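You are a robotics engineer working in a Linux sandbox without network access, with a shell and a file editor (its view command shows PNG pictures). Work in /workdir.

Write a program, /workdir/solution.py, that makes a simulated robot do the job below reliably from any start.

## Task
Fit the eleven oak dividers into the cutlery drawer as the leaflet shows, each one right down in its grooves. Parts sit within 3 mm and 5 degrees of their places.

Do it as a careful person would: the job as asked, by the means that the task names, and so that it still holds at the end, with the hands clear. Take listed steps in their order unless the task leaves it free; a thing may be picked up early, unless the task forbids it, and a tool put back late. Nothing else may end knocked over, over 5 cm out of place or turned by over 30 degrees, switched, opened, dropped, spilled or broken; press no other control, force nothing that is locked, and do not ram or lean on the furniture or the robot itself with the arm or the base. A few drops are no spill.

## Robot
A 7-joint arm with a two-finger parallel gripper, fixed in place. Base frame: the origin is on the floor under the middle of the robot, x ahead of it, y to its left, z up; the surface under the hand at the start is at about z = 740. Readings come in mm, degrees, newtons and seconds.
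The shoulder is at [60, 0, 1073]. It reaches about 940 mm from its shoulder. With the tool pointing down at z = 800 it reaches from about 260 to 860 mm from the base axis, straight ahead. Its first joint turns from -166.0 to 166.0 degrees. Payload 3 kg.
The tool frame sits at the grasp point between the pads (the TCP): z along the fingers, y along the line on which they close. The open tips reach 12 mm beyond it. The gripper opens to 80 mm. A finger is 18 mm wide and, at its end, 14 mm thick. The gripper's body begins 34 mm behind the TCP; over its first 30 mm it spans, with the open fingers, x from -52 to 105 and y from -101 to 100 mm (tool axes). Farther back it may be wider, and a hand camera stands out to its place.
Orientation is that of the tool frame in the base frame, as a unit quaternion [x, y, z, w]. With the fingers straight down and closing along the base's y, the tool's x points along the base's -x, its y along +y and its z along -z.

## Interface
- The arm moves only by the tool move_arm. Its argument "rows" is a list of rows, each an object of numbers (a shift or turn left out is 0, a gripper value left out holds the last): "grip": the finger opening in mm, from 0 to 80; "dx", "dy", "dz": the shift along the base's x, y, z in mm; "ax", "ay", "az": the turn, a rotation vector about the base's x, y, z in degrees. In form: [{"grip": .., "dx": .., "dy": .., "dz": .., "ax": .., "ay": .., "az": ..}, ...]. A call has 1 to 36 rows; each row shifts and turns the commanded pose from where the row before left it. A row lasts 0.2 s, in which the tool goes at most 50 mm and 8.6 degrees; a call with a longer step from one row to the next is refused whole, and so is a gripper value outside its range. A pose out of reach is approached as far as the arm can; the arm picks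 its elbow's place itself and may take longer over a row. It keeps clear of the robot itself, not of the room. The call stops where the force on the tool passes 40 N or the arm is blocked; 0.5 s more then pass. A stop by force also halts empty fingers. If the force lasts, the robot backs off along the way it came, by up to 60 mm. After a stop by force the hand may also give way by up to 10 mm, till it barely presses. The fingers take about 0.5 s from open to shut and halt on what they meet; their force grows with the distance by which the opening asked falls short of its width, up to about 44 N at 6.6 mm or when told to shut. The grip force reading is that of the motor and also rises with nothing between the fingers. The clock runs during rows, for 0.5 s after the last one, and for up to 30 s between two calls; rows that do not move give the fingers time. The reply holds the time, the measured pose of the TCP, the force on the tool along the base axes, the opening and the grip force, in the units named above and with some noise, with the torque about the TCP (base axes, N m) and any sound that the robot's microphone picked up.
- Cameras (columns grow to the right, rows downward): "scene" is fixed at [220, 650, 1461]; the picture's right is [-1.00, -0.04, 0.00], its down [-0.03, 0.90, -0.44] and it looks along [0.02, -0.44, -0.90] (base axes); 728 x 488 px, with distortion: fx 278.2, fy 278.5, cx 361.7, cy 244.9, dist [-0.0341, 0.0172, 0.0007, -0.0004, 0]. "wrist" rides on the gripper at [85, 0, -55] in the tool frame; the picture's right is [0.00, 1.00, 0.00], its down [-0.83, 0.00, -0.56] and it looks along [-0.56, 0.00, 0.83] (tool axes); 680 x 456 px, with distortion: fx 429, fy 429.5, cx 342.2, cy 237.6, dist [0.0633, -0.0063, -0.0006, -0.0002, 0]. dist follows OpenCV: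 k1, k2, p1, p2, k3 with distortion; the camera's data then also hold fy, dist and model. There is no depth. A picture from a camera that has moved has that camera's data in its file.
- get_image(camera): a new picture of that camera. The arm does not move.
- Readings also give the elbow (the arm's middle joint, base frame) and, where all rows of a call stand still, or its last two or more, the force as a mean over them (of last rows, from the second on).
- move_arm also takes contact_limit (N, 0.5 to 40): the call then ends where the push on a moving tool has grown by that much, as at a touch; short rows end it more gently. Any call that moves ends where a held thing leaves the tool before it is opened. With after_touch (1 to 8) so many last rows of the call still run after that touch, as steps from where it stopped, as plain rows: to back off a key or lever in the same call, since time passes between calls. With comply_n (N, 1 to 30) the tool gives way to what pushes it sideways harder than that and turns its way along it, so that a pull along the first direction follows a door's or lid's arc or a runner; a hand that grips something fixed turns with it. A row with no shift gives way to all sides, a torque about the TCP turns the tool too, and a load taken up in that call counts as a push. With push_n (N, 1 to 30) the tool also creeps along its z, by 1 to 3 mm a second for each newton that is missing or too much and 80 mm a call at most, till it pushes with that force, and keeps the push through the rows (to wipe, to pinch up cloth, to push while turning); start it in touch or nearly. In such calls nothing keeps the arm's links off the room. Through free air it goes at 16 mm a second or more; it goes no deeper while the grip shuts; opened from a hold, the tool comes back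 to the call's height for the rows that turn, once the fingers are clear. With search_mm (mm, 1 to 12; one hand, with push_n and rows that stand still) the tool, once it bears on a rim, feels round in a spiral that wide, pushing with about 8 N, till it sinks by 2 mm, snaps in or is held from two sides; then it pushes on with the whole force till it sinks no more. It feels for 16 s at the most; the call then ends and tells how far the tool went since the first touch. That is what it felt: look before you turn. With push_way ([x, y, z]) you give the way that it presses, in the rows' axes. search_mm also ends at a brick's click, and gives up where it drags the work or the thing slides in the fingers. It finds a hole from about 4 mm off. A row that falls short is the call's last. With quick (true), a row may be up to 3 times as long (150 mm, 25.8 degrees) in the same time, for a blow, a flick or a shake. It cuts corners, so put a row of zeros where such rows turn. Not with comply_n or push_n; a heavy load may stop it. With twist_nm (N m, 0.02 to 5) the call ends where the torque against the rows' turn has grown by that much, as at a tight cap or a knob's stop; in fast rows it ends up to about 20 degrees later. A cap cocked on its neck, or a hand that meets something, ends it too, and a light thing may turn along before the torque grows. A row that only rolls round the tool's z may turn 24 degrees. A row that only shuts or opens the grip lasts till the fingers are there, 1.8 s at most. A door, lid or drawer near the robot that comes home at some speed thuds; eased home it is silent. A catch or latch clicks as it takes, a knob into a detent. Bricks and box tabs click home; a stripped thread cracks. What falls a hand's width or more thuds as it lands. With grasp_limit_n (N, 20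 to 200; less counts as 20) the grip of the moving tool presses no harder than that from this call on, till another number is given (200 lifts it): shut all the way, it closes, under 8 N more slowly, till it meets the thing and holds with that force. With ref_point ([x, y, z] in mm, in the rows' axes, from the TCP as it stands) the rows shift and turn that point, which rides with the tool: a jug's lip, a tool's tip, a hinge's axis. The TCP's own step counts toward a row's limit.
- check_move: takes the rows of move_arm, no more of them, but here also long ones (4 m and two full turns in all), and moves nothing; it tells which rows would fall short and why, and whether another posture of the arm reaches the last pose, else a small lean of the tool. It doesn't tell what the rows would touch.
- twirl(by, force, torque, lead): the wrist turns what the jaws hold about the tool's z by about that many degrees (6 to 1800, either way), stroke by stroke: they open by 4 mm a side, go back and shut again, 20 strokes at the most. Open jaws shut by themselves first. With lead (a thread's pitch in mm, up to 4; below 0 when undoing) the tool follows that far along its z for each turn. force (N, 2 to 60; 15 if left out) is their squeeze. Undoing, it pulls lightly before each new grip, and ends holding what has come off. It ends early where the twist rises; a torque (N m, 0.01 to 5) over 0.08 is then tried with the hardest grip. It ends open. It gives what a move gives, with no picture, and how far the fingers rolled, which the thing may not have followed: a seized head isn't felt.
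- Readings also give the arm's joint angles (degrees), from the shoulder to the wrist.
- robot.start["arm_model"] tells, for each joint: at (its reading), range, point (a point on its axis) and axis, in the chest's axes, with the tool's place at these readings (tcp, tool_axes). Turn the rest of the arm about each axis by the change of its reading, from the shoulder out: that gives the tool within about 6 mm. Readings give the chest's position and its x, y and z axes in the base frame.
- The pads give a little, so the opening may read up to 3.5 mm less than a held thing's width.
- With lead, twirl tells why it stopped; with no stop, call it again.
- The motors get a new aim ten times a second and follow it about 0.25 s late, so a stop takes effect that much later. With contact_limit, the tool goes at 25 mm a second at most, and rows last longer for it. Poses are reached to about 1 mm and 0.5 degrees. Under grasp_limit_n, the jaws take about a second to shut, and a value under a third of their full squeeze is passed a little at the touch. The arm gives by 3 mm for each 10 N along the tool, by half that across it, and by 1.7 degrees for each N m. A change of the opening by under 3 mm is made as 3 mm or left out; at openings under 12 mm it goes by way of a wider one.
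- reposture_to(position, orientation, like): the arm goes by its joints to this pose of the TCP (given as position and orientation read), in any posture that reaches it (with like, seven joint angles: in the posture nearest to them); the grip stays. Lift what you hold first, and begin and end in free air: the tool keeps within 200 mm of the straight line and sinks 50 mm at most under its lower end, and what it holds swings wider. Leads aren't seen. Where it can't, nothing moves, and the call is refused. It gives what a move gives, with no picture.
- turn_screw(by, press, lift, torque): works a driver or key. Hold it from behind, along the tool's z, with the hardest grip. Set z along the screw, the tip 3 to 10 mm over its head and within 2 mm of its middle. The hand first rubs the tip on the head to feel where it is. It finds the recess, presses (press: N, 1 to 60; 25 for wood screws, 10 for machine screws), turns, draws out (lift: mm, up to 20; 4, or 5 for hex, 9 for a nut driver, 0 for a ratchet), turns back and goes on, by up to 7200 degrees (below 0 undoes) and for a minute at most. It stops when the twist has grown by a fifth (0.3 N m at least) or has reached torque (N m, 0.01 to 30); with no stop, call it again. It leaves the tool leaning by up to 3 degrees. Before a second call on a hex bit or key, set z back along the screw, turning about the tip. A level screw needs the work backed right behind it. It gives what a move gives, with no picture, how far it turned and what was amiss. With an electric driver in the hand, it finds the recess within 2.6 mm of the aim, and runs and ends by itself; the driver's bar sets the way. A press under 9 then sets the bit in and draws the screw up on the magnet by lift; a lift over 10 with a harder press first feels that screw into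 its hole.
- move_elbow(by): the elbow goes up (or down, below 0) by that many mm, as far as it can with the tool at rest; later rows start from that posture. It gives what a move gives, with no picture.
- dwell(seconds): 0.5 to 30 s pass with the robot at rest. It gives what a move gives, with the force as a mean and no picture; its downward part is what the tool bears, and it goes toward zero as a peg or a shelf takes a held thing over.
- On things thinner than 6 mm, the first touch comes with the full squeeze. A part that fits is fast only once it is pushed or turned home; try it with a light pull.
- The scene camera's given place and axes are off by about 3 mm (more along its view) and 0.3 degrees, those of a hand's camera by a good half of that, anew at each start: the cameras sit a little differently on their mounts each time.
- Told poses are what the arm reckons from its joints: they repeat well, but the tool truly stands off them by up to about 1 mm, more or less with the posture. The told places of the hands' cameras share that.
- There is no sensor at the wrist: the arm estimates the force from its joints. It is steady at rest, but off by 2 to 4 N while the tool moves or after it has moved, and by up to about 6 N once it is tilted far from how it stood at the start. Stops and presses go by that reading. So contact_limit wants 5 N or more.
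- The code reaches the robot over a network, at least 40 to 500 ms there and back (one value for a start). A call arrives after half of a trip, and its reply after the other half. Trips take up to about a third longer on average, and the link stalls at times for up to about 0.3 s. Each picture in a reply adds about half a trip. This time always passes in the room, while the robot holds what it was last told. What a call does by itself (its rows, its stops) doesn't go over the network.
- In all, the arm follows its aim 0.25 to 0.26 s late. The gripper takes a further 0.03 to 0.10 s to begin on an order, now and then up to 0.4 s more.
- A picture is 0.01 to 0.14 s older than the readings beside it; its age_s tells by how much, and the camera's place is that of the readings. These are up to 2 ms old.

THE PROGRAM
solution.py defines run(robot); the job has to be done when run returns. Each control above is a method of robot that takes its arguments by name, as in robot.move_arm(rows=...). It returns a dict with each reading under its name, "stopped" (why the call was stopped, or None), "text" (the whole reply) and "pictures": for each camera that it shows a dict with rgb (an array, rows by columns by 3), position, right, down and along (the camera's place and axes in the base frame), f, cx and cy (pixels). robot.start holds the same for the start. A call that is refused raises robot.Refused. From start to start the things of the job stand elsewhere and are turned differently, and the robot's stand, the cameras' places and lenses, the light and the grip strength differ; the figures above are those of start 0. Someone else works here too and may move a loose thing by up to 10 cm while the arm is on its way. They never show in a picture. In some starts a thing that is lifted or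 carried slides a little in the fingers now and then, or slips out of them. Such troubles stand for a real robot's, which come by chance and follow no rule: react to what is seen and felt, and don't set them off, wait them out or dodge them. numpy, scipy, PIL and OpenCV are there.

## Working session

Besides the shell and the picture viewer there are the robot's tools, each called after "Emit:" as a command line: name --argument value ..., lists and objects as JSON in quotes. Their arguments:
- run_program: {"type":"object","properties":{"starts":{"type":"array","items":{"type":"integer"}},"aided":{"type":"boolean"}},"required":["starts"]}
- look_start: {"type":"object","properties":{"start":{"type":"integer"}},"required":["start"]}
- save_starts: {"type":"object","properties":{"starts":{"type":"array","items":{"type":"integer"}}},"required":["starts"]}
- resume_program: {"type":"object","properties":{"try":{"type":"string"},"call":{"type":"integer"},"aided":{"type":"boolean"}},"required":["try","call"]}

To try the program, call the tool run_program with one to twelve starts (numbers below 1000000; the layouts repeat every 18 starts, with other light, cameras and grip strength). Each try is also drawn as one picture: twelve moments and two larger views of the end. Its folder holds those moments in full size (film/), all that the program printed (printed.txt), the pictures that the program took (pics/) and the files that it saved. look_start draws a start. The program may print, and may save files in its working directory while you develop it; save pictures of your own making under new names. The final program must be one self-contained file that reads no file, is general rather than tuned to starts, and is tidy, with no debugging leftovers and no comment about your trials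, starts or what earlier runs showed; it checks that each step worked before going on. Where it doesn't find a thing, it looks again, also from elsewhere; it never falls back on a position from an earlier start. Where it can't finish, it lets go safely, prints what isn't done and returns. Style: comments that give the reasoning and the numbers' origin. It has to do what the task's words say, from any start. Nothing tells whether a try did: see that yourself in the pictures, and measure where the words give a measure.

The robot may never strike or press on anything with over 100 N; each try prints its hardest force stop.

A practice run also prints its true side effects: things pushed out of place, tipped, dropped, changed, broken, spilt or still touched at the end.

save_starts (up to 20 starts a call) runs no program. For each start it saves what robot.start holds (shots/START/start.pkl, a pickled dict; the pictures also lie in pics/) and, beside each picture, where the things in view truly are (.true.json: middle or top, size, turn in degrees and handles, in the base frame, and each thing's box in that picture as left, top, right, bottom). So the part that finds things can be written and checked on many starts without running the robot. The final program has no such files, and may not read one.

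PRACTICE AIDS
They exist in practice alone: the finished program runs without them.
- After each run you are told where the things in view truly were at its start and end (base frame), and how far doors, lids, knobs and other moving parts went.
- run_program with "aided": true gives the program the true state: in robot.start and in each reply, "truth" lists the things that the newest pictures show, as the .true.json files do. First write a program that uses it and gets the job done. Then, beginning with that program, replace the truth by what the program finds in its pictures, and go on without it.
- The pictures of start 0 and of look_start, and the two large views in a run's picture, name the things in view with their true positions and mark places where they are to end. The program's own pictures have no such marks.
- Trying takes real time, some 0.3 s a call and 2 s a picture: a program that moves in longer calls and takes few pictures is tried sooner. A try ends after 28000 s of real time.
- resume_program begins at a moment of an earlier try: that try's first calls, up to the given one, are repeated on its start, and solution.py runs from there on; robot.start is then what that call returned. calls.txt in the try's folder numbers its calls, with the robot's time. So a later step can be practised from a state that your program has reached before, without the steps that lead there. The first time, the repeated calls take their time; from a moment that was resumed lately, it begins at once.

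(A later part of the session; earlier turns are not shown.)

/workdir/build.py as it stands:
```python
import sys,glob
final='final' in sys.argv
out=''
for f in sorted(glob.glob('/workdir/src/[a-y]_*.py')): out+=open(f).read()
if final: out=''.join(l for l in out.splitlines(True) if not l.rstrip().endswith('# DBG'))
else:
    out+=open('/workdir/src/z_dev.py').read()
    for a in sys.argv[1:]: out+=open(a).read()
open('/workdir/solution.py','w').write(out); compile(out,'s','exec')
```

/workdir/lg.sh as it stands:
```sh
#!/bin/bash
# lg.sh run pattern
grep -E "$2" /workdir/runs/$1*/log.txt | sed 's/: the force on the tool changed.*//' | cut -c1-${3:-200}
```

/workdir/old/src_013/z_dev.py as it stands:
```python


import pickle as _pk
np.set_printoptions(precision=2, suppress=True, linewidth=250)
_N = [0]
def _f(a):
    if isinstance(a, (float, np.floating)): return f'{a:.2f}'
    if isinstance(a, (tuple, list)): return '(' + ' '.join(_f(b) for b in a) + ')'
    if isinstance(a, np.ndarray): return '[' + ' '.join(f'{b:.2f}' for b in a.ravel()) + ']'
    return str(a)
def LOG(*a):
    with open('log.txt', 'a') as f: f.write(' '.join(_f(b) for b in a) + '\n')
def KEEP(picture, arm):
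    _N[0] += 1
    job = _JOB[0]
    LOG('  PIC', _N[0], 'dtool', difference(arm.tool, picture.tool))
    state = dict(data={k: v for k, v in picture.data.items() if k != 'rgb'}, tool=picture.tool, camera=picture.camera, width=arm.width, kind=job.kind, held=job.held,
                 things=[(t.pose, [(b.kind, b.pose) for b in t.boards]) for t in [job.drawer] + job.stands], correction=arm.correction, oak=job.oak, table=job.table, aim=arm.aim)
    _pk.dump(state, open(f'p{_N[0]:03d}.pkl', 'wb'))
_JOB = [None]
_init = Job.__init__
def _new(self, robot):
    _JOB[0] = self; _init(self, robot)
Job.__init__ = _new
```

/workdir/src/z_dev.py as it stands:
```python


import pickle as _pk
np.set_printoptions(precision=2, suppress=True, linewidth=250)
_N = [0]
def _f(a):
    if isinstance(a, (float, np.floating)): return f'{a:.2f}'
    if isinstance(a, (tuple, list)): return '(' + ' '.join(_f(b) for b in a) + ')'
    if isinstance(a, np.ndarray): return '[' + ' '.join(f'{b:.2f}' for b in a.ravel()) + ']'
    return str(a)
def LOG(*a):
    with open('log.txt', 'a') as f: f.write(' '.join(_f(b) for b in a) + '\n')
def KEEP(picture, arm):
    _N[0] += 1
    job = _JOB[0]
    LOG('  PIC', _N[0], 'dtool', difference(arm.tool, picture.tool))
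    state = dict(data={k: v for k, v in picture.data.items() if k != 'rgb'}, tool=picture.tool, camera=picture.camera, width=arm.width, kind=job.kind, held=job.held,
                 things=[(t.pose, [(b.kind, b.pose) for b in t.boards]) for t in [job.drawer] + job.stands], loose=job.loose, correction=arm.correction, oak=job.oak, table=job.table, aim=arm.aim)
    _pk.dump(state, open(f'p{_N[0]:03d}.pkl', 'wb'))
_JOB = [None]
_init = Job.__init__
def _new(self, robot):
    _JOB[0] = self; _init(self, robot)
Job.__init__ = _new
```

```bash
cd /workdir && sed -n 1,350p src/c_job.py
```

```text
# ---------------------------------------------------------------- the job

# The places in the drawer's frame, in the leaflet's order. The liners' grooves face inward.
Place = collections.namedtuple('Place', 'kind pose')
FRONT_BAY = (GROOVED_X - LINER_X) / 2
PLACES = [Place('end liner', pose(x, 0, SEATED, yaw=90 * np.sign(x))) for x in (-LINER_X, LINER_X)]
PLACES += [Place('grooved divider', pose(GROOVED_X, 0, SEATED, yaw=90))]
PLACES += [Place('three-slot divider', pose(x, 0, SEATED, yaw=90)) for x in SLOTTED_X]
PLACES += [Place('two-slot divider', pose((GROOVED_X + LINER_X) / 2, y, SEATED)) for y in (0, *LANES[::2])]
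PLACES += [Place('plain divider', pose(FRONT_BAY, y, SEATED)) for y in (0, *LANES[::2])]

OPENING = 20.0           # leaves 3 mm to the board and to its neighbours in the stand
LEAN = 19.0              # a board passes its groove's mouth at a lean of up to 20 degrees
KNOB = ((-275.0, -18.0, -35.0), (-242.0, 18.0, 5.0))

# `board` and `tool` are poses. A grip that is `fit` is one with which the board can be fitted.
Grip = collections.namedtuple('Grip', 'tool held width fit')


def working_grip(kind, pitch):
    """The tool's pose in the frame of a board that is to be fitted, leant back by `pitch`.

    That far from the end, the camera looks down on the whole end face. A liner is gripped
    higher, because the fingers cannot follow it down beside the drawer's end.
    """
    from_end, depth = 66 - pitch / 2, 2 if kind == 'end liner' else 4
    return pose(from_end - SIZES[kind][0] / 2, 0, -depth, pitch=-pitch) @ DOWN


def ways_up(kind):
    """A board without slots is the same upside down."""
    return [np.eye(4)] + [pose(z=-HEIGHT, pitch=180)] * (kind not in SLOTTED)


class Thing:
    """The drawer or a stand, with the boards that are in it as a list of places."""

    def __init__(self, name, body, boards, height, extra):
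        self.name, self.body, self.boards, self.height = name, body, boards, height
        self.extra = np.array([extra], float)    # the box round a part that is not modelled
        self.pose = None

    def shape(self, models=TOPS):
        members = [(models[board.kind], board.pose) for board in self.boards]
        nothing = Shape(np.zeros((0, 3)), np.zeros((0, 3)), np.zeros((0, 2, 3)))
        return Shape.joined(members + [(self.body or nothing, np.eye(4))])


def stand_of(name, kinds):
    boards = [Place(kind, pose(y=(i - (len(kinds) - 1) / 2) * STAND_PITCH)) for i, kind in enumerate(kinds)]
    y = boards[-1].pose[1, 3] + 14
    return Thing(name, None, boards, STAND_TOP, ((-66, -y, -STAND_TOP), (66, y, 18 - STAND_TOP)))


class Grooves:
    """The pair of grooves of one place, and the poses of a board on its way into them."""

    def __init__(self, kind, drawer, seat, held, shoulder):
        # The crosswise boards enter at the rim, the lengthwise ones at the top of the crosswise ones.
        self.mouth = drawer @ seat @ pose(z=-SEATED * (kind in CROSSWISE))
        self.at_front = kind == 'end liner' and seat[0, 3] < 0
        # The end under the camera leads. A liner leans inward, the others toward the robot.
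        self.end = np.sign(held[0, 0])
        self.side = 1 if kind == 'end liner' else np.sign((inv(self.mouth) @ pose(*shoulder))[1, 3])
        self.length, thickness = SIZES[kind]
        self.corner = np.array([self.end * self.length / 2, self.side * thickness / 2, 0])

    def board(self, along, across, depth, lean=0.0, rise=0.0):
        """The board's pose with its leading low corner at a depth and its other end higher by `rise`.

        `along` and `across` are how far it is off the middle of its play at the mouth, toward its
        leading end and toward the side to which it leans.
        """
        shift = self.end * along, self.side * (across - depth * np.tan(np.radians(lean))), -depth
        tilt = pose(*self.corner + shift, roll=-self.side * lean, pitch=self.end * np.degrees(rise / self.length))
        return self.mouth @ tilt @ pose(*(0, 0, HEIGHT) - self.corner)

    def depths(self, board):
        """How deep the two ends of a board at this pose are in the grooves."""
        ends = [(end * self.length / 2, 0, -HEIGHT) for end in (self.end, -self.end)]
        return -carry(inv(self.mouth) @ board, ends)[:, 2]


class Job:
    def __init__(self, robot):
        self.arm = Arm(robot)
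        self.drawer = Thing('drawer', DRAWER, [], RIM, KNOB)
        self.stands = [stand_of(name, kinds) for name, kinds in STANDS.items()]
        self.table = TABLE_Z
        self.oak = None          # oakness above which a pixel is oak, in this light
        self.kind = None         # of the board in the fingers
        self.held = None         # its pose in the tool's frame
        self.crease = None       # the row in which the camera sees its crease at that pose
        self.loose = None        # where a board was last that is neither held nor in a stand or place
        self.overview = []

    # ------------------------------------------------------------ finding things

    def look(self):
        """A picture from which the hand and the held board are left out."""
        picture = self.arm.look()
        if self.kind:
            picture.cover(carry(picture.tool @ self.held, BOARDS[self.kind].points), 12)
        return picture

    def survey(self):
        """Three pictures from high up, which together cover the table within the arm's reach."""
        self.overview = []
        azimuths = sorted((5, 42, 80), reverse=self.arm.azimuth(self.arm.aim) > 42)
        for azimuth in azimuths:
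            self.travel(pose(*self.arm.shoulder[:2], TABLE_Z + 390, yaw=azimuth) @ pose(400) @ DOWN)
            self.overview.append(self.look())

    def outward(self, T, axis):
        """The heading along one of a pose's axes that leads away from the robot."""
        heading = yaw_of(T) + 90 * axis
        return heading + 180 * (abs(wrap(heading - self.arm.azimuth(T))) > 90)

    def viewpoint(self, thing, T):
        if thing is self.drawer:
            return self.arm.viewpoint(T[:3, 3], self.outward(T, 1), 380)
        return self.arm.viewpoint(T[:3, 3], self.outward(T, 0), 290)

    def candidates(self, thing, picture, centre, half, count):
        """Fits of a thing at the likeliest places in a picture, either way round."""
        shape, is_drawer = thing.shape(), thing is self.drawer
        centre = np.r_[centre[:2], self.table + thing.height]
        found = scan(picture, shape, centre, half, np.arange(0, 180, 1.5 if is_drawer else 2.5),
                     None if is_drawer else self.oak, count)
        fits = [max((fit_flat(picture, shape, T @ pose(yaw=turn)) for turn in (0, 180)),
                    key=lambda fit: fit.hits.sum()) for _, T in found]
        return sorted(fits, key=lambda fit: -fit.hits.sum())

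    @staticmethod
    def sound(fit):
        """Whether a fit rests on edges that run both ways, so that it cannot have slid along some."""
        (along, many), (across, some) = fit.support_along(0), fit.support_along(1)
        return min(many, some) >= 6 and min(along, across) > 0.4 and fit.support > 0.6

    def confirm(self, thing, guess):
        """Looks at a place from above and takes the thing's pose from there, if it is there."""
        for _ in range(3):
            self.travel(self.viewpoint(thing, guess))
            picture = self.look()
            fit = self.candidates(thing, picture, guess[:3, 3], 130, 3)[0]
            LOG(' confirm', thing.name, parts_of(fit.pose), fit.support, fit.support_along(0), fit.support_along(1), fit.count / len(thing.shape().points))  # DBG
            if not self.sound(fit):
                return False
            # Seen askew or off centre, some of it may be out of the picture: look once more.
            shift, turn = gap(self.viewpoint(thing, fit.pose), self.viewpoint(thing, guess))
            if shift < 70 and turn < 20:
                thing.pose, thing.picture = fit.pose, picture
                return True
            guess = fit.pose
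        return False

    def find(self, thing):
        """Looks for a thing where it last was, then over the whole table."""
        if thing.pose is not None:
            self.overview = []
            if self.confirm(thing, thing.pose):
                return
        for _ in range(2):
            if not self.overview:
                self.survey()
            fits = []
            for picture in self.overview:
                picture.camera = picture.told @ self.arm.correction
                eye, along = picture.camera[:3, 3], picture.camera[:3, 2]
                fits += self.candidates(thing, picture, eye + along * (self.table - eye[2]) / along[2], 400, 2)
            fits.sort(key=lambda fit: -fit.hits.sum())
            LOG(' find', thing.name, [(parts_of(f.pose)[[0, 1, 5]], f.hits.sum(), round(f.support, 2)) for f in fits])  # DBG
            for fit in fits[:4]:
                if self.arm.reaches(self.viewpoint(thing, fit.pose)) and self.confirm(thing, fit.pose):
                    return
            self.overview = []
        raise Trouble(f'the {thing.name} was not found')

    def follow(self, thing, picture):
        """Refines a thing's pose in a picture. False if it is no longer where it was."""
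        fit = fit_flat(picture, thing.shape(), raised(thing.pose, self.table + thing.height))
        LOG(' follow', thing.name, fit.x, 'err', fit.error, 'sup', fit.support, fit.support_along(0), fit.support_along(1))  # DBG
        if self.sound(fit):
            thing.pose = fit.pose
        return self.sound(fit)

    def look_round(self, point, heading):
        """Pictures of a point from the right, from steeply above, from the left and from in front."""
        pictures = []
        for turn, distance, pitch in ((55, 335, 0), (0, 360, -22), (-55, 335, 0), (0, 320, 11)):
            tools = [self.arm.viewpoint(point, heading + turn, distance, p) for p in range(pitch, 23, 11)]
            self.travel(next((tool for tool in tools if self.arm.reaches(tool)), tools[-1]))
            pictures.append(self.look())
        return pictures

    def calibrate(self):
        """Finds how the camera truly sits, from pictures of the drawer from four sides."""
        for _ in range(3):
            self.find(self.drawer)
            guess = self.drawer.pose
            pictures = [self.drawer.picture] + self.look_round(guess[:3, 3], self.outward(guess, 1))

            def parts(x):
                return pose(*x[:6]), guess @ pose(*x[6:9], yaw=x[9])

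            def poses(x):
                correction, drawer = parts(x)
                return [inv(picture.told @ correction) @ drawer for picture in pictures]

            fit = Fit([(picture, DRAWER) for picture in pictures], poses,
                      (3, 3, 3, 0.4, 0.4, 0.4, 10, 10, 2, 2), (9, 7, 5, 4, 3, 2, 2))
            self.arm.correction, self.drawer.pose = parts(fit.x)
            for picture in pictures:
                picture.camera = picture.told @ self.arm.correction
            singles = [fit_flat(picture, DRAWER, self.drawer.pose) for picture in pictures]
            LOG('calib', fit.x, fit.error, fit.support, [(s.x, round(s.support, 2)) for s in singles])  # DBG
            # The pictures only agree if nobody has moved the drawer in between.
            if all(self.sound(single) and np.abs(single.x).max() < 1 for single in singles):
                self.table = self.drawer.pose[2, 3] - RIM
                rim = [(x, y, 0) for x in range(-200, 200, 10) for y in (-116, 116)]
                uv = pictures[0].project(carry(self.drawer.pose, rim))
                self.oak = np.median(oakness(sample(pictures[0].rgb, uv[pictures[0].sees(uv)]))) + 0.2
                return
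            self.arm.correction = np.eye(4)
        raise Trouble('the pictures of the drawer do not agree')

    # ------------------------------------------------------------ keeping clear

    def robot_side(self):
        """On which side of the drawer the robot stands, as the sign of the drawer's y."""
        return np.sign(carry(inv(self.drawer.pose), self.arm.shoulder)[1])

    def gauge(self, things):
        """A function that tells the least distance of points from these things and from the table."""
        solids = [(inv(thing.pose), np.concatenate([thing.shape().boxes, thing.extra])) for thing in things]

        def clearance(points):
            least = points[:, 2].min() - self.table
            for into, boxes in solids:
                inner = carry(into, points)
                near = distances(inner, np.array([(boxes[:, 0].min(0), boxes[:, 1].max(0))])) < 30
                least = min(least, distances(inner[near], boxes).min(initial=30))
            return least

        return clearance

    def off_leaflet(self, points):
        """Whether points keep out of the space behind the drawer in which the leaflet stands.

        Its foot is 2 cm or more behind the drawer. It is 265 mm high and leans back by 1 in 2.
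        """
        x, y, z = carry(inv(self.drawer.pose), points).T
        return not ((np.abs(x) < 270) & (z + RIM < 275) & (-self.robot_side() * y > 141 + (z + RIM) / 2)).any()

    def travel(self, target):
        """Swings over to a pose, with hand and board 3 cm above the front panel and what is on it."""
        points = hand_points(self.arm.width)
        if self.kind:
            points = np.concatenate([points, carry(self.held, BOARDS[self.kind].points[::5])])
        highest = self.table + RIM + FRONT[1][2] + HEIGHT * (self.loose is not None and not self.kind)
        for height in np.arange(CRUISE, CRUISE + 300, 10):
            swept = np.concatenate([carry(T, points) for T in self.arm.route(target, height)])
            if swept[:, 2].min() > highest + 30 and (self.loose is None or self.off_leaflet(swept)):
                break
        self.arm.travel(target, height)

    # ------------------------------------------------------------ taking a board from its stand

    def grasp(self, kind, board):
        """The tool's pose for a board in a stand, leant back only as far as the reach demands."""
        board = pose(*board[:3, 3], yaw=self.outward(board, 0))
        tools = [board @ working_grip(kind, pitch) for pitch in range(0, 21, 5)]
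        return next((tool for tool in tools if self.arm.reaches(tool)), tools[-1])

    def seize(self, tool, width):
        """Goes the last 4 cm along the fingers and shuts them. True if they hold that width."""
        arm, opening = self.arm, self.arm.width
        if arm.move(tool @ pose(z=-40), tool @ pose(z=-24), step=25):
            if not arm.move(tool, step=4, contact_limit=10):
                arm.move(arm.tool @ pose(z=-1))
            if gap(arm.tool, tool)[0] < 4:
                arm.grip(0)
                # The pads give, so the opening reads about 0.5 mm under the width.
                if abs(arm.width + 0.5 - width) < 0.9 + 0.03 * width:
                    return True
                arm.grip(opening)
        arm.move(arm.aim @ pose(z=-30), step=8)
        return False

    def take_hold(self, stand, place):
        """Looks at a board in its stand and grips it. False if that did not work out."""
        arm, kind = self.arm, place.kind
        board = stand.pose @ place.pose
        # Aimed 30 mm short of the middle, the picture takes in both ends.
        self.travel(arm.aimed(raised(self.grasp(kind, board), CRUISE),
                              carry(pose(*board[:3, 3], yaw=self.outward(board, 0)), (-30, 0, 0))))
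        if abs(arm.width - OPENING) > 1:
            arm.grip(OPENING)
        picture = self.look()
        if not self.follow(stand, picture):
            self.find(stand)
            return False
        fit = fit_flat(picture, TOPS[kind], stand.pose @ place.pose)
        LOG(' board', kind, fit.x, fit.error, fit.support_along(0), fit.support_along(1))  # DBG
        if fit.support < 0.4 or not self.seize(self.grasp(kind, fit.pose), SIZES[kind][1]):
            return False
        # The pads bring the board into their middle plane.
        x, _, z, _, pitch, _ = parts_of(inv(fit.pose) @ arm.tool @ DOWN)
        turned = 180 * (abs(yaw_of(inv(fit.pose) @ arm.tool @ DOWN)) > 90)
        self.held = inv(pose(x, 0, z, pitch=pitch, yaw=turned) @ DOWN)
        LOG(' prior', parts_of(inv(fit.pose) @ arm.tool @ DOWN))  # DBG
        return True

    def make_room(self, stand, place):
        """Slides a stand away from the drawer where the hand would meet the drawer's front."""
        away = stand.pose[:3, 1] * -np.sign((inv(stand.pose) @ self.drawer.pose)[1, 3])
        clearance = self.gauge([self.drawer])

        def shortfall(board):
            hand = carry(self.grasp(board.kind, stand.pose @ board.pose), hand_points(OPENING))
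            return next(s for s in range(200) if clearance(hand + away * s) > 4)

        needed = shortfall(place)
        if not needed:
            return True
        LOG(' room', needed)  # DBG
        handles = [board for board in stand.boards if not shortfall(board)]
        if not handles:
            raise Trouble(f'the {stand.name} is too close to the drawer')
        if self.take_hold(stand, min(handles, key=lambda board: abs(board.pose[1, 3]))):
            shift = pose(*away * (needed + 3))
            self.arm.load = 0.0
            self.arm.move(shift @ self.arm.aim, step=4, contact_limit=15)
            self.arm.grip(OPENING)
            stand.pose = shift @ stand.pose
        return False

    def pick(self, kind):
        """Grips a board of this kind in its stand; one that is not found there counts as loose."""
        stand = next(stand for stand in self.stands if any(b.kind == kind for b in stand.boards))
        for _ in range(5):
            # The nearest to the drawer first, while others are left by which to slide the stand.
            place = min((board for board in stand.boards if board.kind == kind),
                        key=lambda board: gap(stand.pose @ board.pose, self.drawer.pose)[0])
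            if self.make_room(stand, place) and self.take_hold(stand, place):
                self.kind = kind
                break
        else:
            self.loose = stand.pose @ place.pose
```

```bash
cd /workdir && sed -n 351,700p src/c_job.py
```

```text
        stand.boards = [board for board in stand.boards if board is not place]

    # ------------------------------------------------------------ taking a loose board

    def seek(self, kind):
        """The pose of the loose board: it is sought where it last was, then all along the table."""
        things = [self.drawer] + self.stands
        last = carry(inv(self.drawer.pose), self.loose[:3, 3])[0]
        for x, turn in ((last, 0), (last / 2, 20), (-280, 0), (0, -20), (280, 0)):
            spot = self.drawer.pose @ pose(np.clip(x, -280, 280))
            pictures = self.look_round(spot[:3, 3], self.arm.azimuth(spot) + turn)
            # The falling board may have pushed things a little.
            for thing in things:
                if thing.boards or thing is self.drawer:
                    self.follow(thing, pictures[1])
            known = [(thing.shape(BOARDS), thing.pose) for thing in things if thing.boards or thing is self.drawer]
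            fits = locate(pictures, kind, known, self.oak - 0.05, [self.loose])
            LOG(' seek', x, [(parts_of(inv(self.drawer.pose) @ f.pose), f.hits.sum(), f.support, f.depth) for f in fits[:3]])  # DBG
            if fits and fits[0].support > 0.5 and fits[0].hits.sum() > 2 * SIZES[kind][0]:
                return fits[0].pose
        raise Trouble(f'the {kind} that was lost could not be found')

    def grips(self, kind, board):
        """Grips from above on a board at this pose, the handiest first."""
        length, thickness = SIZES[kind]
        options = []

        def add(cost, on_board, width, fit):
            # The pads turn the board into their middle plane, so the hand may come a little askew.
            for roll in (0, -6, 6) if width == HEIGHT else (0, -14, 14):
                tool = board @ on_board @ pose(roll=roll)
                if tilt_of(tool) < 42:
                    options.append((cost + abs(roll) + tilt_of(tool) / 4, Grip(tool, inv(on_board), width, fit)))

        for flip, turn, pitch in itertools.product(ways_up(kind), (0, 180), range(0, 21, 5)):
            add(pitch / 2 - 100, flip @ pose(yaw=turn) @ working_grip(kind, pitch), thickness, True)
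        for quarter in range(4):
            side = pose(z=-HEIGHT / 2, roll=90 * quarter)
            # By its width, the tips pass the board's far face or, where it lies flat, stop short of it.
            width, heights = ((thickness, (21, 26)), (HEIGHT, (0, 13 - thickness / 2, 16 - thickness / 2)))[quarter % 2]
            for height, turn, pitch, x in itertools.product(
                    heights, (0, 180), (0, -12, 12, -25, 25, -40, 40, -55, 55), span(length / 2 - 20, (length - 40) / 12)):
                cost = 2 * (height - heights[0]) + abs(pitch) / 4 + abs(abs(x) - 60) / 10
                add(cost, side @ pose(x, 0, height, pitch=pitch, yaw=turn) @ DOWN, width, False)
        return [grip for _, grip in sorted(options, key=lambda option: option[0])]

    def rests(self, kind, standing):
        """Poses on the front panel's top, on which a board can be put down to be gripped anew.

        The hand that stands a board up lies on its side with one finger under it, so that end
        of the board juts out beyond the panel, toward the robot.
        """
        (back, _, _), (face, end, top) = FRONT
        turns = ways_up(kind) if standing else [pose(roll=roll) @ pose(z=HEIGHT / 2) for roll in (90, -90)]
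        height = HEIGHT if standing else SIZES[kind][1] / 2
        return [self.drawer.pose @ pose((back + face) / 2, self.robot_side() * (end - inset), top + height, yaw=yaw) @ turn
                for inset in (100, 45, 30, 18) for yaw in (90, -90) for turn in turns]

    def plan(self, kind, board):
        """A grip on the loose board, and where to put it down unless that grip will do for fitting."""
        arm, clearance = self.arm, self.gauge([self.drawer] + self.stands)
        toward_robot = self.drawer.pose[:3, 1] * self.robot_side()
        grips = [grip for grip in self.grips(kind, board) if arm.reaches(grip.tool)]
        hands = {width: hand_points(width + 9) for width in (SIZES[kind][1], HEIGHT)}

        def free(tool, width, margin):
            hand = carry(tool, hands[width])
            return clearance(hand) > margin and self.off_leaflet(hand)

        @functools.cache
        def room(i):
            """How far a grip keeps off other things, and its palm and camera off the board."""
            grip = grips[i]
            hand = carry(grip.tool, hands[grip.width])
            behind = hand[hands[grip.width][:, 2] < -30]
            own = distances(carry(inv(board), behind), BOARDS[kind].boxes).min() - 2
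            return min(clearance(hand), own) if self.off_leaflet(hand) else -1

        def handy(tool, width):
            upright = tilt_of(tool) < 58 and abs(tool[2, 1]) < 0.1 and arm.reaches(tool)
            sideways = abs(tool[2, 1]) > 0.99 and tool[:3, 0] @ toward_robot > 0.88
            return (upright or sideways) and free(tool, width, 4)

        # What cannot be stood up at once is first laid flat where the hand is free to choose.
        for standing, margin in ((True, 2.5), (True, 0.6), (False, 2.5), (False, 0.6)):
            rests = self.rests(kind, standing)
            for i, grip in enumerate(grips):
                if room(i) > margin:
                    if grip.fit:
                        return grip, None
                    for rest in rests:
                        if handy(rest @ inv(grip.held), grip.width):
                            return grip, rest
        raise Trouble(f'the {kind} lies where the hand cannot get at it')

    def put_down(self, rest, opening):
        arm, tool = self.arm, rest @ inv(self.held)
        self.travel(pose(z=60) @ tool)
        arm.move(pose(z=8) @ tool, step=10)
        arm.move(pose(z=-1.5) @ tool, step=1.5, contact_limit=8)
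        arm.grip(opening)
        self.loose, self.kind = arm.tool @ self.held, None
        arm.move(arm.aim @ pose(z=-45), step=6)

    def retrieve(self, place):
        """One step toward having the loose board in a working grip. True if it is in its place."""
        arm, kind = self.arm, place.kind
        self.loose = board = self.seek(kind)
        off = carry(inv(self.drawer.pose @ place.pose) @ board, corners((-100, 0, -HEIGHT), (100, 0, 0)))
        if np.abs(off[:, 1]).max() < 2.5 and off[:, 2].max() < 12 and self.press_home(place):
            return True
        grip, rest = self.plan(kind, board)
        LOG(' plan', grip.width, grip.fit, parts_of(inv(grip.held) @ DOWN), 'tilt', tilt_of(grip.tool), 'rest', rest is not None and (parts_of(inv(self.drawer.pose) @ rest), tilt_of(rest @ inv(grip.held))))  # DBG
        self.travel(grip.tool @ pose(z=-70))
        arm.grip(grip.width + 9)
        if self.seize(grip.tool, grip.width):
            self.kind, self.held = kind, grip.held
            self.lift()
            if rest is None:
                self.loose = None
            else:
                self.put_down(rest, grip.width + 9)
        return False

    # ------------------------------------------------------------ fitting a board

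    def lift(self):
        """Draws the board up slowly, as it may still stick between things."""
        self.arm.move(pose(z=25) @ self.arm.aim, step=5)

    def way_round(self, place):
        """The place's pose in the drawer, turned end for end where that suits the hand better."""
        clearance = self.gauge([self.drawer])

        def cost(T):
            tool = self.drawer.pose @ T @ inv(self.held)
            cramped = clearance(carry(pose(z=20) @ tool, hand_points(OPENING))) < 1
            return not self.arm.reaches(tool), cramped, abs(self.arm.wrist_for(tool) + 45)

        turns = (0,) if place.kind == 'end liner' else (0, 180)
        return min((place.pose @ pose(yaw=turn) for turn in turns), key=cost)

    def hover(self, place):
        """Measures the drawer and the held board anew. Gives the grooves, or None if that fails."""
        arm, kind = self.arm, place.kind
        for aside in (0, 18, -18, 0):
            seat = self.way_round(place)
            x, y = seat[:2, 3]

            def over(x):
                """The tool's pose with the board over that x of the drawer, and the way it looks."""
                board = self.drawer.pose @ pose(x - seat[0, 3]) @ seat @ pose(y=aside)
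                tool = raised(board @ inv(self.held), CRUISE)
                return tool, pose(*board[:3, 3], yaw=heading_of(tool))

            tool, middle = over(np.clip(x, -140, 140))
            self.travel(arm.aimed(tool, carry(middle, (-30, 0, 0))))
            if not self.follow(self.drawer, self.look()):
                self.find(self.drawer)
                continue
            # Then with the pale floor behind all of the board's end, from 30 mm inside the nearer wall.
            tool, middle = over(np.clip(x, -140, 140) if kind in CROSSWISE else FRONT_BAY)
            lower_edge = carry(tool @ self.held, (np.sign(self.held[0, 0]) * SIZES[kind][0] / 2, 0, -HEIGHT))
            self.travel(arm.aimed(tool, carry(middle, (-77, 0, -HEIGHT)), lower_edge))
            fit = fit_held(arm.look(), kind, self.held)
            g = grip_on(self.held)  # DBG
            LOG('  held', parts_of(inv(self.held @ g) @ fit.pose @ g), 'sup', fit.support_along(0), fit.support_along(1), fit.support_along(2))  # DBG
            if fit.support_along(0)[0] > 0.7 and fit.support > 0.75:
                self.held, self.crease = fit.pose, fit.crease
                return Grooves(kind, self.drawer.pose, seat, self.held, arm.shoulder)
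        return None

    def where(self, grooves, label):  # DBG
        g, arm = grooves, self.arm  # DBG
        length, thickness = SIZES[self.kind]  # DBG
        B = inv(g.mouth) @ arm.tool @ self.held  # DBG
        p = carry(B, [(e * length / 2, g.side * thickness / 2, -HEIGHT) for e in (g.end, -g.end)])  # DBG
        LOG('   at', label, 'along', g.end * p[0, 0] - length / 2, 'across', g.side * p[:, 1] - thickness / 2 + p[:, 2] * np.tan(np.radians(g.side * parts_of(B)[3])), 'depth', -p[:, 2], 'F', arm.force @ g.mouth[:3, :3] * [g.end, g.side, 1], 'M', np.array(arm.reply['moment']) @ g.mouth[:3, :3])  # DBG

    def steer(self, grooves, *stages, **options):
        return self.arm.move(*(grooves.board(*stage) @ inv(self.held) for stage in stages), **options)

    def depths(self, grooves):
        """How deep the two ends are in the grooves. An end that is caught pivots the board."""
        picture = self.arm.look()
        crease = crease_row(picture, self.kind, self.held)
        LOG('   crease', crease - self.crease)  # DBG
        # The light moves the crease by up to 4 rows, which is one degree.
        if abs(crease - self.crease) > 4:
            self.held, self.crease = pivoted(picture, self.kind, self.held, crease - self.crease), crease
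        LOG('   depths', grooves.depths(self.arm.tool @ self.held))  # DBG
        return grooves.depths(self.arm.tool @ self.held)

    def enter(self, grooves):
        """Feels the board 14 mm into its grooves. True if both ends have gone in.

        Leant over, the board shows the grooves only a corner, which finds them from 2 mm off.
        Each stage starts to one side of the aim and goes past it, so that a wall stops the board
        whatever the arm's error; the arm and the pads give way by the rest.
        """
        # At this depth the leant board takes up all but 2.4 mm of the groove's width.
        dip = (SIZES[self.kind][1] - 1.6) * np.tan(np.radians(LEAN)) + 0.5
        self.travel(raised(grooves.board(-1.3, -1.3, -25, 6, 5.5) @ inv(self.held), self.arm.aim[2, 3]))
        if not self.steer(grooves, (-1.3, -1.3, -25, 6, 5.5), (-1.3, -1.3, -4, LEAN, 5.5), step=20, turn=4):
            return False
        self.where(grooves, 'above')  # DBG
        stages = [(-1.3, -1.3, dip, LEAN, 5.5),      # the leading corner dips into its groove
                  (1.6, -1.3, dip, LEAN, 5.5),       # and goes along to the groove's bottom,
                  (1.6, -1.3, dip, LEAN, -3),        # which lets the other end down into its own
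                  (1.0, 2.2, dip, LEAN, -3),         # both ends go across to the grooves' sides
                  (0.6, 2.0, 5.5, 0, -2),            # and about those the board is stood up
                  (0.3, 0.5, 14, 0)]
        for stage in stages:
            went = self.steer(grooves, stage, step=1.5, turn=2.5, contact_limit=20)
            self.where(grooves, stages.index(stage))  # DBG
            if not went:
                return False
        return self.depths(grooves).min() > 4

    def lower(self, grooves):
        """Takes the board down until the fingertips are at the grooves' mouth. True if it followed."""
        # At the front, the finger widens 16 mm above its tip and only so far fits beside the panel.
        stop = self.drawer.pose[2, 3] + FRONT[1][2] - 16 if grooves.at_front else grooves.mouth[2, 3] + 2
        tips = carry(grooves.board(0, 0, 0) @ inv(self.held), corners((-9, 0, TIP), (9, 0, TIP)))
        deepest = tips[:, 2].min() - stop
        if grooves.at_front:
            self.steer(grooves, (0.3, 0.5, deepest, 2), step=3, contact_limit=12)
            self.where(grooves, 'down')  # DBG
            return True
        # Halfway down, a two-slot divider's slots have to pass the bottoms of the three-slot ones.
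        for depth, step in ((HEIGHT / 2 - 4, 3), (deepest, 1.5)):
            for _ in range(3):
                went = self.steer(grooves, (0.3, 0.5, depth), step=step, contact_limit=9)
                self.where(grooves, 'down')  # DBG
                if went:
                    break
                reached = grooves.depths(self.arm.tool @ self.held).mean() + 1.2
                ring = [(0.3 + 1.8 * np.cos(a), 0.3 + 1.8 * np.sin(a), reached)
                        for a in np.radians(np.arange(45, 406, 90))]
                self.steer(grooves, *ring, (0.5, 0.4, reached), step=1.2, contact_limit=20)
                self.where(grooves, 'wiggled')  # DBG
        return self.depths(grooves).min() > 18

    def press(self, place, along):
        """Presses on a board with the shut fingers. Gives how far its top stands proud there."""
        arm = self.arm
        spot = self.drawer.pose @ place.pose @ pose(along)
        turn = min((0, 180), key=lambda turn: abs(wrap(yaw_of(spot) + turn - heading_of(arm.aim))))
        if place.kind == 'end liner':
            # Leant inward, the fingers miss the drawer's end, which is 6 mm higher.
            spot = spot @ pose(y=8, roll=-10)
        tool = spot @ pose(z=TIP, yaw=turn) @ DOWN
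        above = pose(z=62) @ tool
        if gap(arm.aim, above)[1] > 45 or not arm.reaches(tool):
            self.travel(above)
        arm.move(raised(arm.aim, above[2, 3]), step=10)
        if arm.width > 1:
            arm.grip(0)
        arm.move(above, step=15)
        touched = not arm.move(pose(z=5) @ tool, step=5, contact_limit=12)
        touched = touched or not arm.move(pose(z=-7) @ tool, step=1, contact_limit=10)
        proud = arm.tool[2, 3] - tool[2, 3]
        LOG(' press', along, proud, touched, arm.force)  # DBG
        arm.move(raised(arm.aim, max(above[2, 3], arm.aim[2, 3] + 20)), step=12)
        return proud if touched else np.inf

    def press_home(self, place):
        """Presses a board right down. True if the fingers then feel its top at the height due."""
        middle = 28 * (place.kind == 'three-slot divider')       # beside the middle slot
        proud = self.press(place, middle)
        if 2 < proud < 24:
            # A board that is cocked in its grooves comes free when its higher end is pressed.
            for end in (1, -1):
                self.press(place, end * (SIZES[place.kind][0] / 2 - 32))
            proud = self.press(place, middle)
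        return -4 < proud <= 2

    def insert(self, place):
        """One try at fitting the held board. True if it is right down; else it is held or loose."""
        arm = self.arm
        grooves = self.hover(place)
        if grooves is None:
            # It has shifted too far in the fingers to be measured: it is gripped anew.
            rest = min(self.rests(place.kind, True)[:2 * len(ways_up(place.kind))],
                       key=lambda rest: gap(rest @ inv(self.held), arm.aim)[1])
            self.put_down(rest, OPENING)
            return False
        if not (self.enter(grooves) and self.lower(grooves)):
            LOG(' RETRY')  # DBG
            arm.move(raised(arm.aim, self.drawer.pose[2, 3] + 75), step=6)
            return False
        arm.grip(15 if grooves.at_front else OPENING)
        self.loose, self.kind = self.drawer.pose @ place.pose, None
        arm.move(pose(z=25) @ arm.aim, step=8)
        return self.press_home(place)

    def fit(self, place):
        """Brings one board from its stand into its place, whatever happens to it on the way."""
        self.pick(place.kind)
        first = True
        for _ in range(14):
            try:
                if self.kind and first:
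                    first = False
                    self.lift()
                if self.insert(place) if self.kind else self.retrieve(place):
                    self.loose = None
                    self.drawer.boards.append(place)
                    return
            except Slipped:
                LOG(' SLIPPED', parts_of(inv(self.drawer.pose) @ self.arm.tool @ self.held))  # DBG
                self.loose, self.kind = self.arm.tool @ self.held, None
                self.arm.grip(OPENING)
        raise Trouble(f'a {place.kind} would not go into its grooves')

    def run(self):
        self.calibrate()
        for stand in self.stands:
            self.find(stand)
        for place in PLACES:
            LOG('==', place.kind)  # DBG
            self.fit(place)
        self.travel(self.viewpoint(self.drawer, self.drawer.pose))
        self.look()


def run(robot):
    job = Job(robot)
    try:
        job.run()
    except Trouble as trouble:
        print('Not done:', trouble)
```

```bash
cd /workdir && sed -n 350,418p src/a_vision.py
```

```text
        self.along = np.concatenate([m.along for m in matches])
        self.hits = (np.abs(left) < 1) & (np.concatenate([m.strength for m in matches]) > FAINTEST)
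        self.count = len(left)
        self.support = self.hits.sum() / max(self.count, 1)

    def support_along(self, axis):
        """Support and number of the edge points that run along one axis of the shape."""
        hits = self.hits[np.abs(self.along[:, axis]) > 0.9]
        return hits.sum() / max(len(hits), 1), len(hits)


def fit_flat(picture, shape, guess, reaches=(6, 4, 3, 2, 2)):
    """Refines the pose of a thing that stands level, as `pose`.

    Its height is left a millimetre free: by that much the arm's own reckoning varies with posture.
    """
    def place(x):
        return guess @ pose(*x[:3], yaw=x[3])

    fit = Fit([(picture, shape)], lambda x: [inv(picture.camera) @ place(x)], (10, 10, 1, 5), reaches)
    fit.pose = place(fit.x)
    return fit


def oakness(rgb):
    """Red over blue, as a logarithm: 0.4 more for the oak than for the drawer or the table."""
    return np.log((rgb[..., 0] + 4) / (rgb[..., 2] + 4))


def scan(picture, shape, centre, half, yaws, oak=None, count=3):
    """The likeliest level poses of a shape within `half` of a centre, at the centre's height.

    The picture is redrawn from above in that plane, where the shape's top has its true size and
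    can be matched by correlation. Edge directions are compared as doubled angles, so that it does
    not matter which side is the brighter, and clutter of all directions cancels out. With `oak`,
    only edges of things redder than that count. Gives (score, pose) pairs, the best first.
    """
    top = shape.only(np.abs(shape.points[:, 2]) < 0.1)
    radius = half + np.linalg.norm(top.points, axis=1).max()
    size = fft.next_fast_len(int(min(2 * radius, 480)))
    step = 2 * radius / size
    axis = (np.arange(size) - size // 2) * step
    grid = np.stack([*np.meshgrid(axis, axis), np.zeros((size, size))], -1) + centre
    uv = picture.project(grid)
    plan = cv2.GaussianBlur(sample(picture.rgb, uv), (0, 0), 0.8)
    slope = cv2.Sobel(plan, cv2.CV_32F, 1, 0) + 1j * cv2.Sobel(plan, cv2.CV_32F, 0, 1)
    doubled = (slope ** 2).sum(2) / 64
    field = doubled / (np.abs(doubled) + 16)
    usable = cv2.erode(picture.sees(uv).astype(np.uint8), np.ones((5, 5)))
    if oak is not None:
        usable &= cv2.dilate((oakness(plan) > oak).astype(np.uint8), np.ones((3, 3)))
    spectrum = fft.fft2((field * usable).astype(np.complex64))
    inside = np.abs(axis) <= half
    found = []
    for yaw in yaws:
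        turn = pose(yaw=yaw)
        cells = np.round(carry(turn, top.points)[:, :2] / step).astype(int) % size
        along = carry(turn, top.along)
        template = np.zeros((size, size), np.complex64)
        np.add.at(template, (cells[:, 1], cells[:, 0]), -(along[:, 0] + 1j * along[:, 1]) ** 2)
        score = fft.ifft2(spectrum * fft.fft2(template).conj()).real * inside * inside[:, None]
        for _ in range(count):
            row, column = np.unravel_index(score.argmax(), score.shape)
            found.append((score[row, column] / len(cells), pose(*grid[row, column], yaw=yaw)))
            score[np.ix_(np.abs(axis - axis[row]) < 20, np.abs(axis - axis[column]) < 20)] = 0
    best = []
    for score, T in sorted(found, key=lambda item: -item[0]):
        if all(np.linalg.norm(T[:3, 3] - other[:3, 3]) > 20 for _, other in best):
            best.append((score, T))
```

```bash
cd /workdir && python build.py && ls runs | tail -8
```

```text
009_start7
010_start7
011_start7
012_start7
013_start15
013_start3
013_start7
013_start9
```

Emit:
run_program --starts '[3,15]'

```text
start 3: the program ran to its end; ended at 698 s after 370 calls; force stops 0; side effects: none; picture: runs/014_start3/film.png
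truly, at the start (base frame, mm): drawer carcass middle [474.0, 261.0, 792.0], turned -38.0 degrees; end liner middle [218.0, 598.0, 771.0], turned 64.0 degrees; end liner middle [307.0, 555.0, 771.0], turned 64.0 degrees; grooved divider middle [247.0, 583.0, 771.0], turned 64.0 degrees; three-slot divider middle [188.0, 612.0, 771.0], turned 64.0 degrees; three-slot divider middle [277.0, 569.0, 771.0], turned 64.0 degrees; two-slot divider middle [792.0, 143.0, 771.0], turned 30.0 degrees; two-slot divider middle [825.0, 85.0, 771.0], turned 30.0 degrees; two-slot divider middle [858.0, 28.0, 771.0], turned 30.0 degrees; plain divider middle [808.0, 114.0, 771.0], turned 30.0 degrees; plain divider middle [841.0, 57.0, 771.0], turned 30.0 degrees; plain divider middle [875.0, 0.0, 771.0], turned 30.0 degrees; slotted stand middle [247.0, 583.0, 749.0], turned -26.0 degrees
truly, at the end (base frame, mm): drawer carcass middle [473.0, 262.0, 792.0], turned -38.0 degrees; end liner middle [648.0, 124.0, 777.0], turned 52.0 degrees; end liner middle [328.0, 376.0, 777.0], turned -128.0 degrees; grooved divider middle [515.0, 230.0, 777.0], turned 52.0 degrees; three-slot divider middle [603.0, 160.0, 777.0], turned 52.0 degrees; three-slot divider middle [559.0, 194.0, 777.0], turned 52.0 degrees; two-slot divider middle [581.0, 177.0, 777.0], turned 142.0 degrees; two-slot divider middle [546.0, 133.0, 777.0], turned 142.0 degrees; two-slot divider middle [616.0, 221.0, 777.0], turned 142.0 degrees; plain divider middle [422.0, 303.0, 777.0], turned 142.0 degrees; plain divider middle [387.0, 259.0, 777.0], turned 142.0 degrees; plain divider middle [456.0, 347.0, 777.0], turned 142.0 degrees

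start 15: the program ran to its end; ended at 753 s after 393 calls; force stops 0; side effects: none; picture: runs/014_start15/film.png
truly, at the start (base frame, mm): drawer carcass middle [419.0, 353.0, 792.0], turned 131.0 degrees; end liner middle [159.0, 651.0, 771.0], turned 30.0 degrees; end liner middle [209.0, 566.0, 771.0], turned 30.0 degrees; grooved divider middle [176.0, 623.0, 771.0], turned 30.0 degrees; three-slot divider middle [142.0, 680.0, 771.0], turned 30.0 degrees; three-slot divider middle [192.0, 594.0, 771.0], turned 30.0 degrees; two-slot divider middle [701.0, 193.0, 771.0], turned 75.0 degrees; two-slot divider middle [765.0, 176.0, 771.0], turned 75.0 degrees; two-slot divider middle [829.0, 159.0, 771.0], turned 75.0 degrees; plain divider middle [733.0, 185.0, 771.0], turned 75.0 degrees; plain divider middle [797.0, 168.0, 771.0], turned 75.0 degrees; plain divider middle [861.0, 150.0, 771.0], turned 75.0 degrees
truly, at the end (base frame, mm): drawer carcass middle [420.0, 352.0, 792.0], turned 131.0 degrees; end liner middle [274.0, 519.0, 777.0], turned -139.0 degrees; end liner middle [542.0, 213.0, 777.0], turned 41.0 degrees; grooved divider middle [386.0, 391.0, 777.0], turned 41.0 degrees; three-slot divider middle [312.0, 476.0, 777.0], turned 41.0 degrees; three-slot divider middle [349.0, 434.0, 777.0], turned 41.0 degrees; two-slot divider middle [330.0, 455.0, 777.0], turned 131.0 degrees; two-slot divider middle [372.0, 492.0, 777.0], turned 131.0 degrees; two-slot divider middle [288.0, 418.0, 777.0], turned 131.0 degrees; plain divider middle [506.0, 339.0, 777.0], turned 131.0 degrees; plain divider middle [881.0, 141.0, 771.0], turned 75.0 degrees; slotted stand middle [176.0, 623.0, 749.0], turned -60.0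 degrees
Not done: the plain divider that was lost could not be found
```

```bash
cd /workdir; cp -r runs/014_start3 data/; cp -r runs/014_start15 data/; ./lg.sh 014_start15 '==|held|RETRY|press|SLIP|seek|plan|room|board |depths' 220 | tail -32
```

```text
 board two-slot divider [-0.13 -0.15 0.18 0.01] [0.46 0.08 0.73 0.09] (0.93 108) (1.00 6)
  held [0.41 0.21 -0.18 -0.09 0.30 0.07] sup (0.94 69) (1.00 5) (1.00 90)
   depths [15.06 11.59]
   depths [31.17 30.31]
 press 0 -0.55 True [0.70 0.90 0.60]
== two-slot divider
 board two-slot divider [-0.09 -0.08 0.31 -0.10] [0.66 0.09 0.77 0.10] (0.99 108) (1.00 6)
  held [0.97 0.32 0.00 0.35 0.00 0.27] sup (0.80 44) (1.00 5) (1.00 90)
   depths [14.66 12.64]
   depths [30.23 30.06]
 press 0 -0.61 True [0.30 1.50 0.70]
== plain divider
 board plain divider [-0.02 0.03 0.21 0.01] [0.29 0.06 0.54 0.05] (0.98 152) (1.00 6)
  held [0.16 0.20 -0.13 -0.04 0.34 0.03] sup (0.93 68) (1.00 5) (1.00 90)
   depths [12.91 14.08]
   depths [30.60 31.74]
 press 0 -0.69 True [0.50 1.00 1.00]
== plain divider
 board plain divider [-0.30 -0.12 1.09 -0.02] [0.31 0.06 0.87 0.05] (0.99 152) (0.50 6)
  held [-0.17 0.25 2.31 -0.33 0.29 0.14] sup (0.94 66) (1.00 5) (1.00 90)
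   depths [13.77 14.24]
   depths [29.27 29.80]
 press 0 -0.59 True [0.00 1.10 0.70]
== plain divider
 board plain divider [-0.17 -0.00 0.19 -0.00] [0.78 0.07 0.73 0.06] (0.97 152) (1.00 6)
  mv 5 e [0.11 -0.20 -0.25 -0.10 0.08 -0.17] F [-0.30 1.10 0.60] M (-0.22 0.09 -0.17) w 0.00 j7 -91.00 t 649.20 stopped in row 6: the held thing left the tool; the commanded pose is now the measured one
 SLIPPED [-479.67 -209.59 13.04 0.05 -0.02 -56.55]
 seek -479.67 (([-38.48 -228.59 1.22 40.28 1.18 -176.86] 257 0.70 -31.91) ([-35.92 -260.83 -36.92 -139.73 1.19 -176.86] 256 0.70 -31.90) ([-344.90 -177.57 -49.88 -68.88 -0.08 123.51] 339 0.44 -1.05))
 seek -239.83 (([-472.67 -202.16 -59.72 169.07 0.50 124.52] 341 0.79 -11.40) ([-480.73 -207.18 -10.63 -10.98 0.51 124.53] 341 0.79 -11.40) ([-463.04 -192.23 -53.31 152.10 0.20 124.14] 304 0.71 -17.91))
 seek -280 (([-306.84 -150.46 -68.30 111.36 -0.03 123.56] 364 0.47 -0.89) ([-345.66 -176.21 -50.12 -68.65 -0.04 123.54] 363 0.47 -0.85) ([-521.52 -58.32 76.05 -18.63 -24.63 43.35] 225 0.43 -58.45))
 seek 0 (([-23.82 -204.68 19.68 84.50 -40.92 74.14] 386 0.51 -10.41) ([-70.82 -188.01 16.10 -95.49 -40.91 74.14] 385 0.51 -10.45) ([-78.90 -19.07 54.92 -24.71 -1.38 0.90] 451 0.43 -19.66))
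 seek 280 (([390.12 45.91 -55.45 85.68 0.72 169.38] 398 0.36 -6.78) ([380.98 -3.10 -59.23 -94.35 0.72 169.37] 397 0.36 -6.76) ([389.32 42.85 -52.15 73.59 1.58 169.64] 345 0.32 0.92))
```

View /workdir/runs/014_start15/film.png

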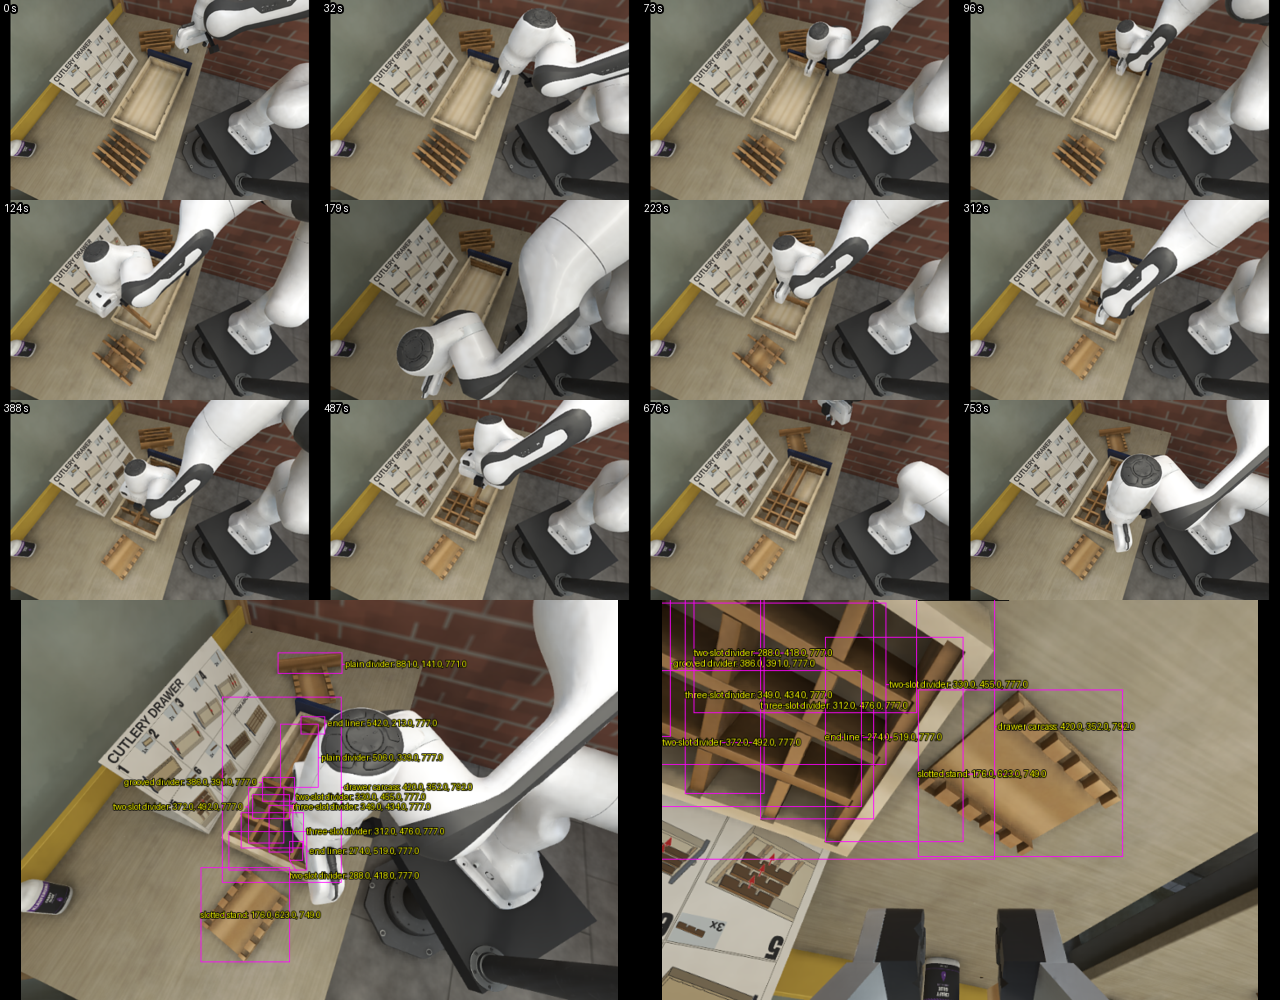

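```bash
cd /workdir && ./lg.sh 014_start15 'PIC|SLIP|seek' 60 | tail -28 | awk '{printf "%s %s | ", $1, $2}'; cat pics.py rp.py; ls data/014_start15/pics | tail -3
```

```text
PIC 64 | PIC 65 | SLIPPED [-479.67 | PIC 66 | PIC 67 | PIC 68 | PIC 69 | seek -479.67 | PIC 70 | PIC 71 | PIC 72 | PIC 73 | seek -239.83 | PIC 74 | PIC 75 | PIC 76 | PIC 77 | seek -280 | PIC 78 | PIC 79 | PIC 80 | PIC 81 | seek 0 | PIC 82 | PIC 83 | PIC 84 | PIC 85 | seek 280 | import sys,glob,cv2,numpy as np
run=sys.argv[1]; cols=int(sys.argv[2]); F=sorted(glob.glob(f'/workdir/runs/{run}*/pics/*wrist.png'))
ims=[]
for n in sys.argv[3:]:
    im=cv2.imread(F[int(n)]); cv2.putText(im,n,(8,28),0,1,(0,255,255),2); ims.append(im)
while len(ims)%cols: ims.append(ims[0]*0)
cv2.imwrite('/workdir/v/p.jpg',np.vstack([np.hstack(ims[i:i+cols]) for i in range(0,len(ims),cols)]),[1,92])
import sys,glob,pickle; sys.path[:0]=['/workdir']
import importlib,solution; from solution import *
def get(run,n):
    d=(glob.glob(f'/workdir/data/{run}*')+glob.glob(f'/workdir/runs/{run}*'))[0]
    s=pickle.load(open(f'{d}/p{n:03d}.pkl','rb')); F=sorted(glob.glob(d+'/pics/*wrist.png'))
    data=dict(s['data'],rgb=cv2.imread(F[n])[:,:,::-1].copy()); p=Picture(data); p.tool=s['tool']; p.camera=s['camera']
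    for side in (1,-1):
        for thick, low, high in ((15, -8, TIP), (28, -34, -3)):
            p.cover(carry(p.tool,corners((-10, side*s['width']/2, low), (10, side*(s['width']/2+thick), high))),10)
    return p,s
def draw(p,items,scale=2,box=None):
    im=cv2.resize(p.data['rgb'][:,:,::-1],None,fx=scale,fy=scale,interpolation=cv2.INTER_CUBIC)
    for pts,col in items:
        for u in p.project(pts):
            if u[0]>-500: cv2.circle(im,tuple(np.round((u+.5)*scale-.5).astype(int).tolist()),1,col,-1)
    if box: im=im[box[1]*scale:box[3]*scale,box[0]*scale:box[2]*scale]
    return im
440_wrist.png
442_wrist.json
442_wrist.png
```

```bash
cd /workdir && cat > pics.py <<'E'
import sys,glob,cv2,numpy as np
run=sys.argv[1]; cols=int(sys.argv[2]); d=(glob.glob(f'/workdir/data/{run}*')+glob.glob(f'/workdir/runs/{run}*'))[0]; F=sorted(glob.glob(d+'/pics/*wrist.png'))
ims=[]
for n in sys.argv[3:]:
    im=cv2.imread(F[int(n)]); cv2.putText(im,n,(8,28),0,1,(0,255,255),2); ims.append(im)
while len(ims)%cols: ims.append(ims[0]*0)
cv2.imwrite('/workdir/v/p.jpg',np.vstack([np.hstack(ims[i:i+cols]) for i in range(0,len(ims),cols)]),[1,92])
E
python pics.py 014_start15 3 65 66 67 68 69 71
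```

```text
(no output)
```

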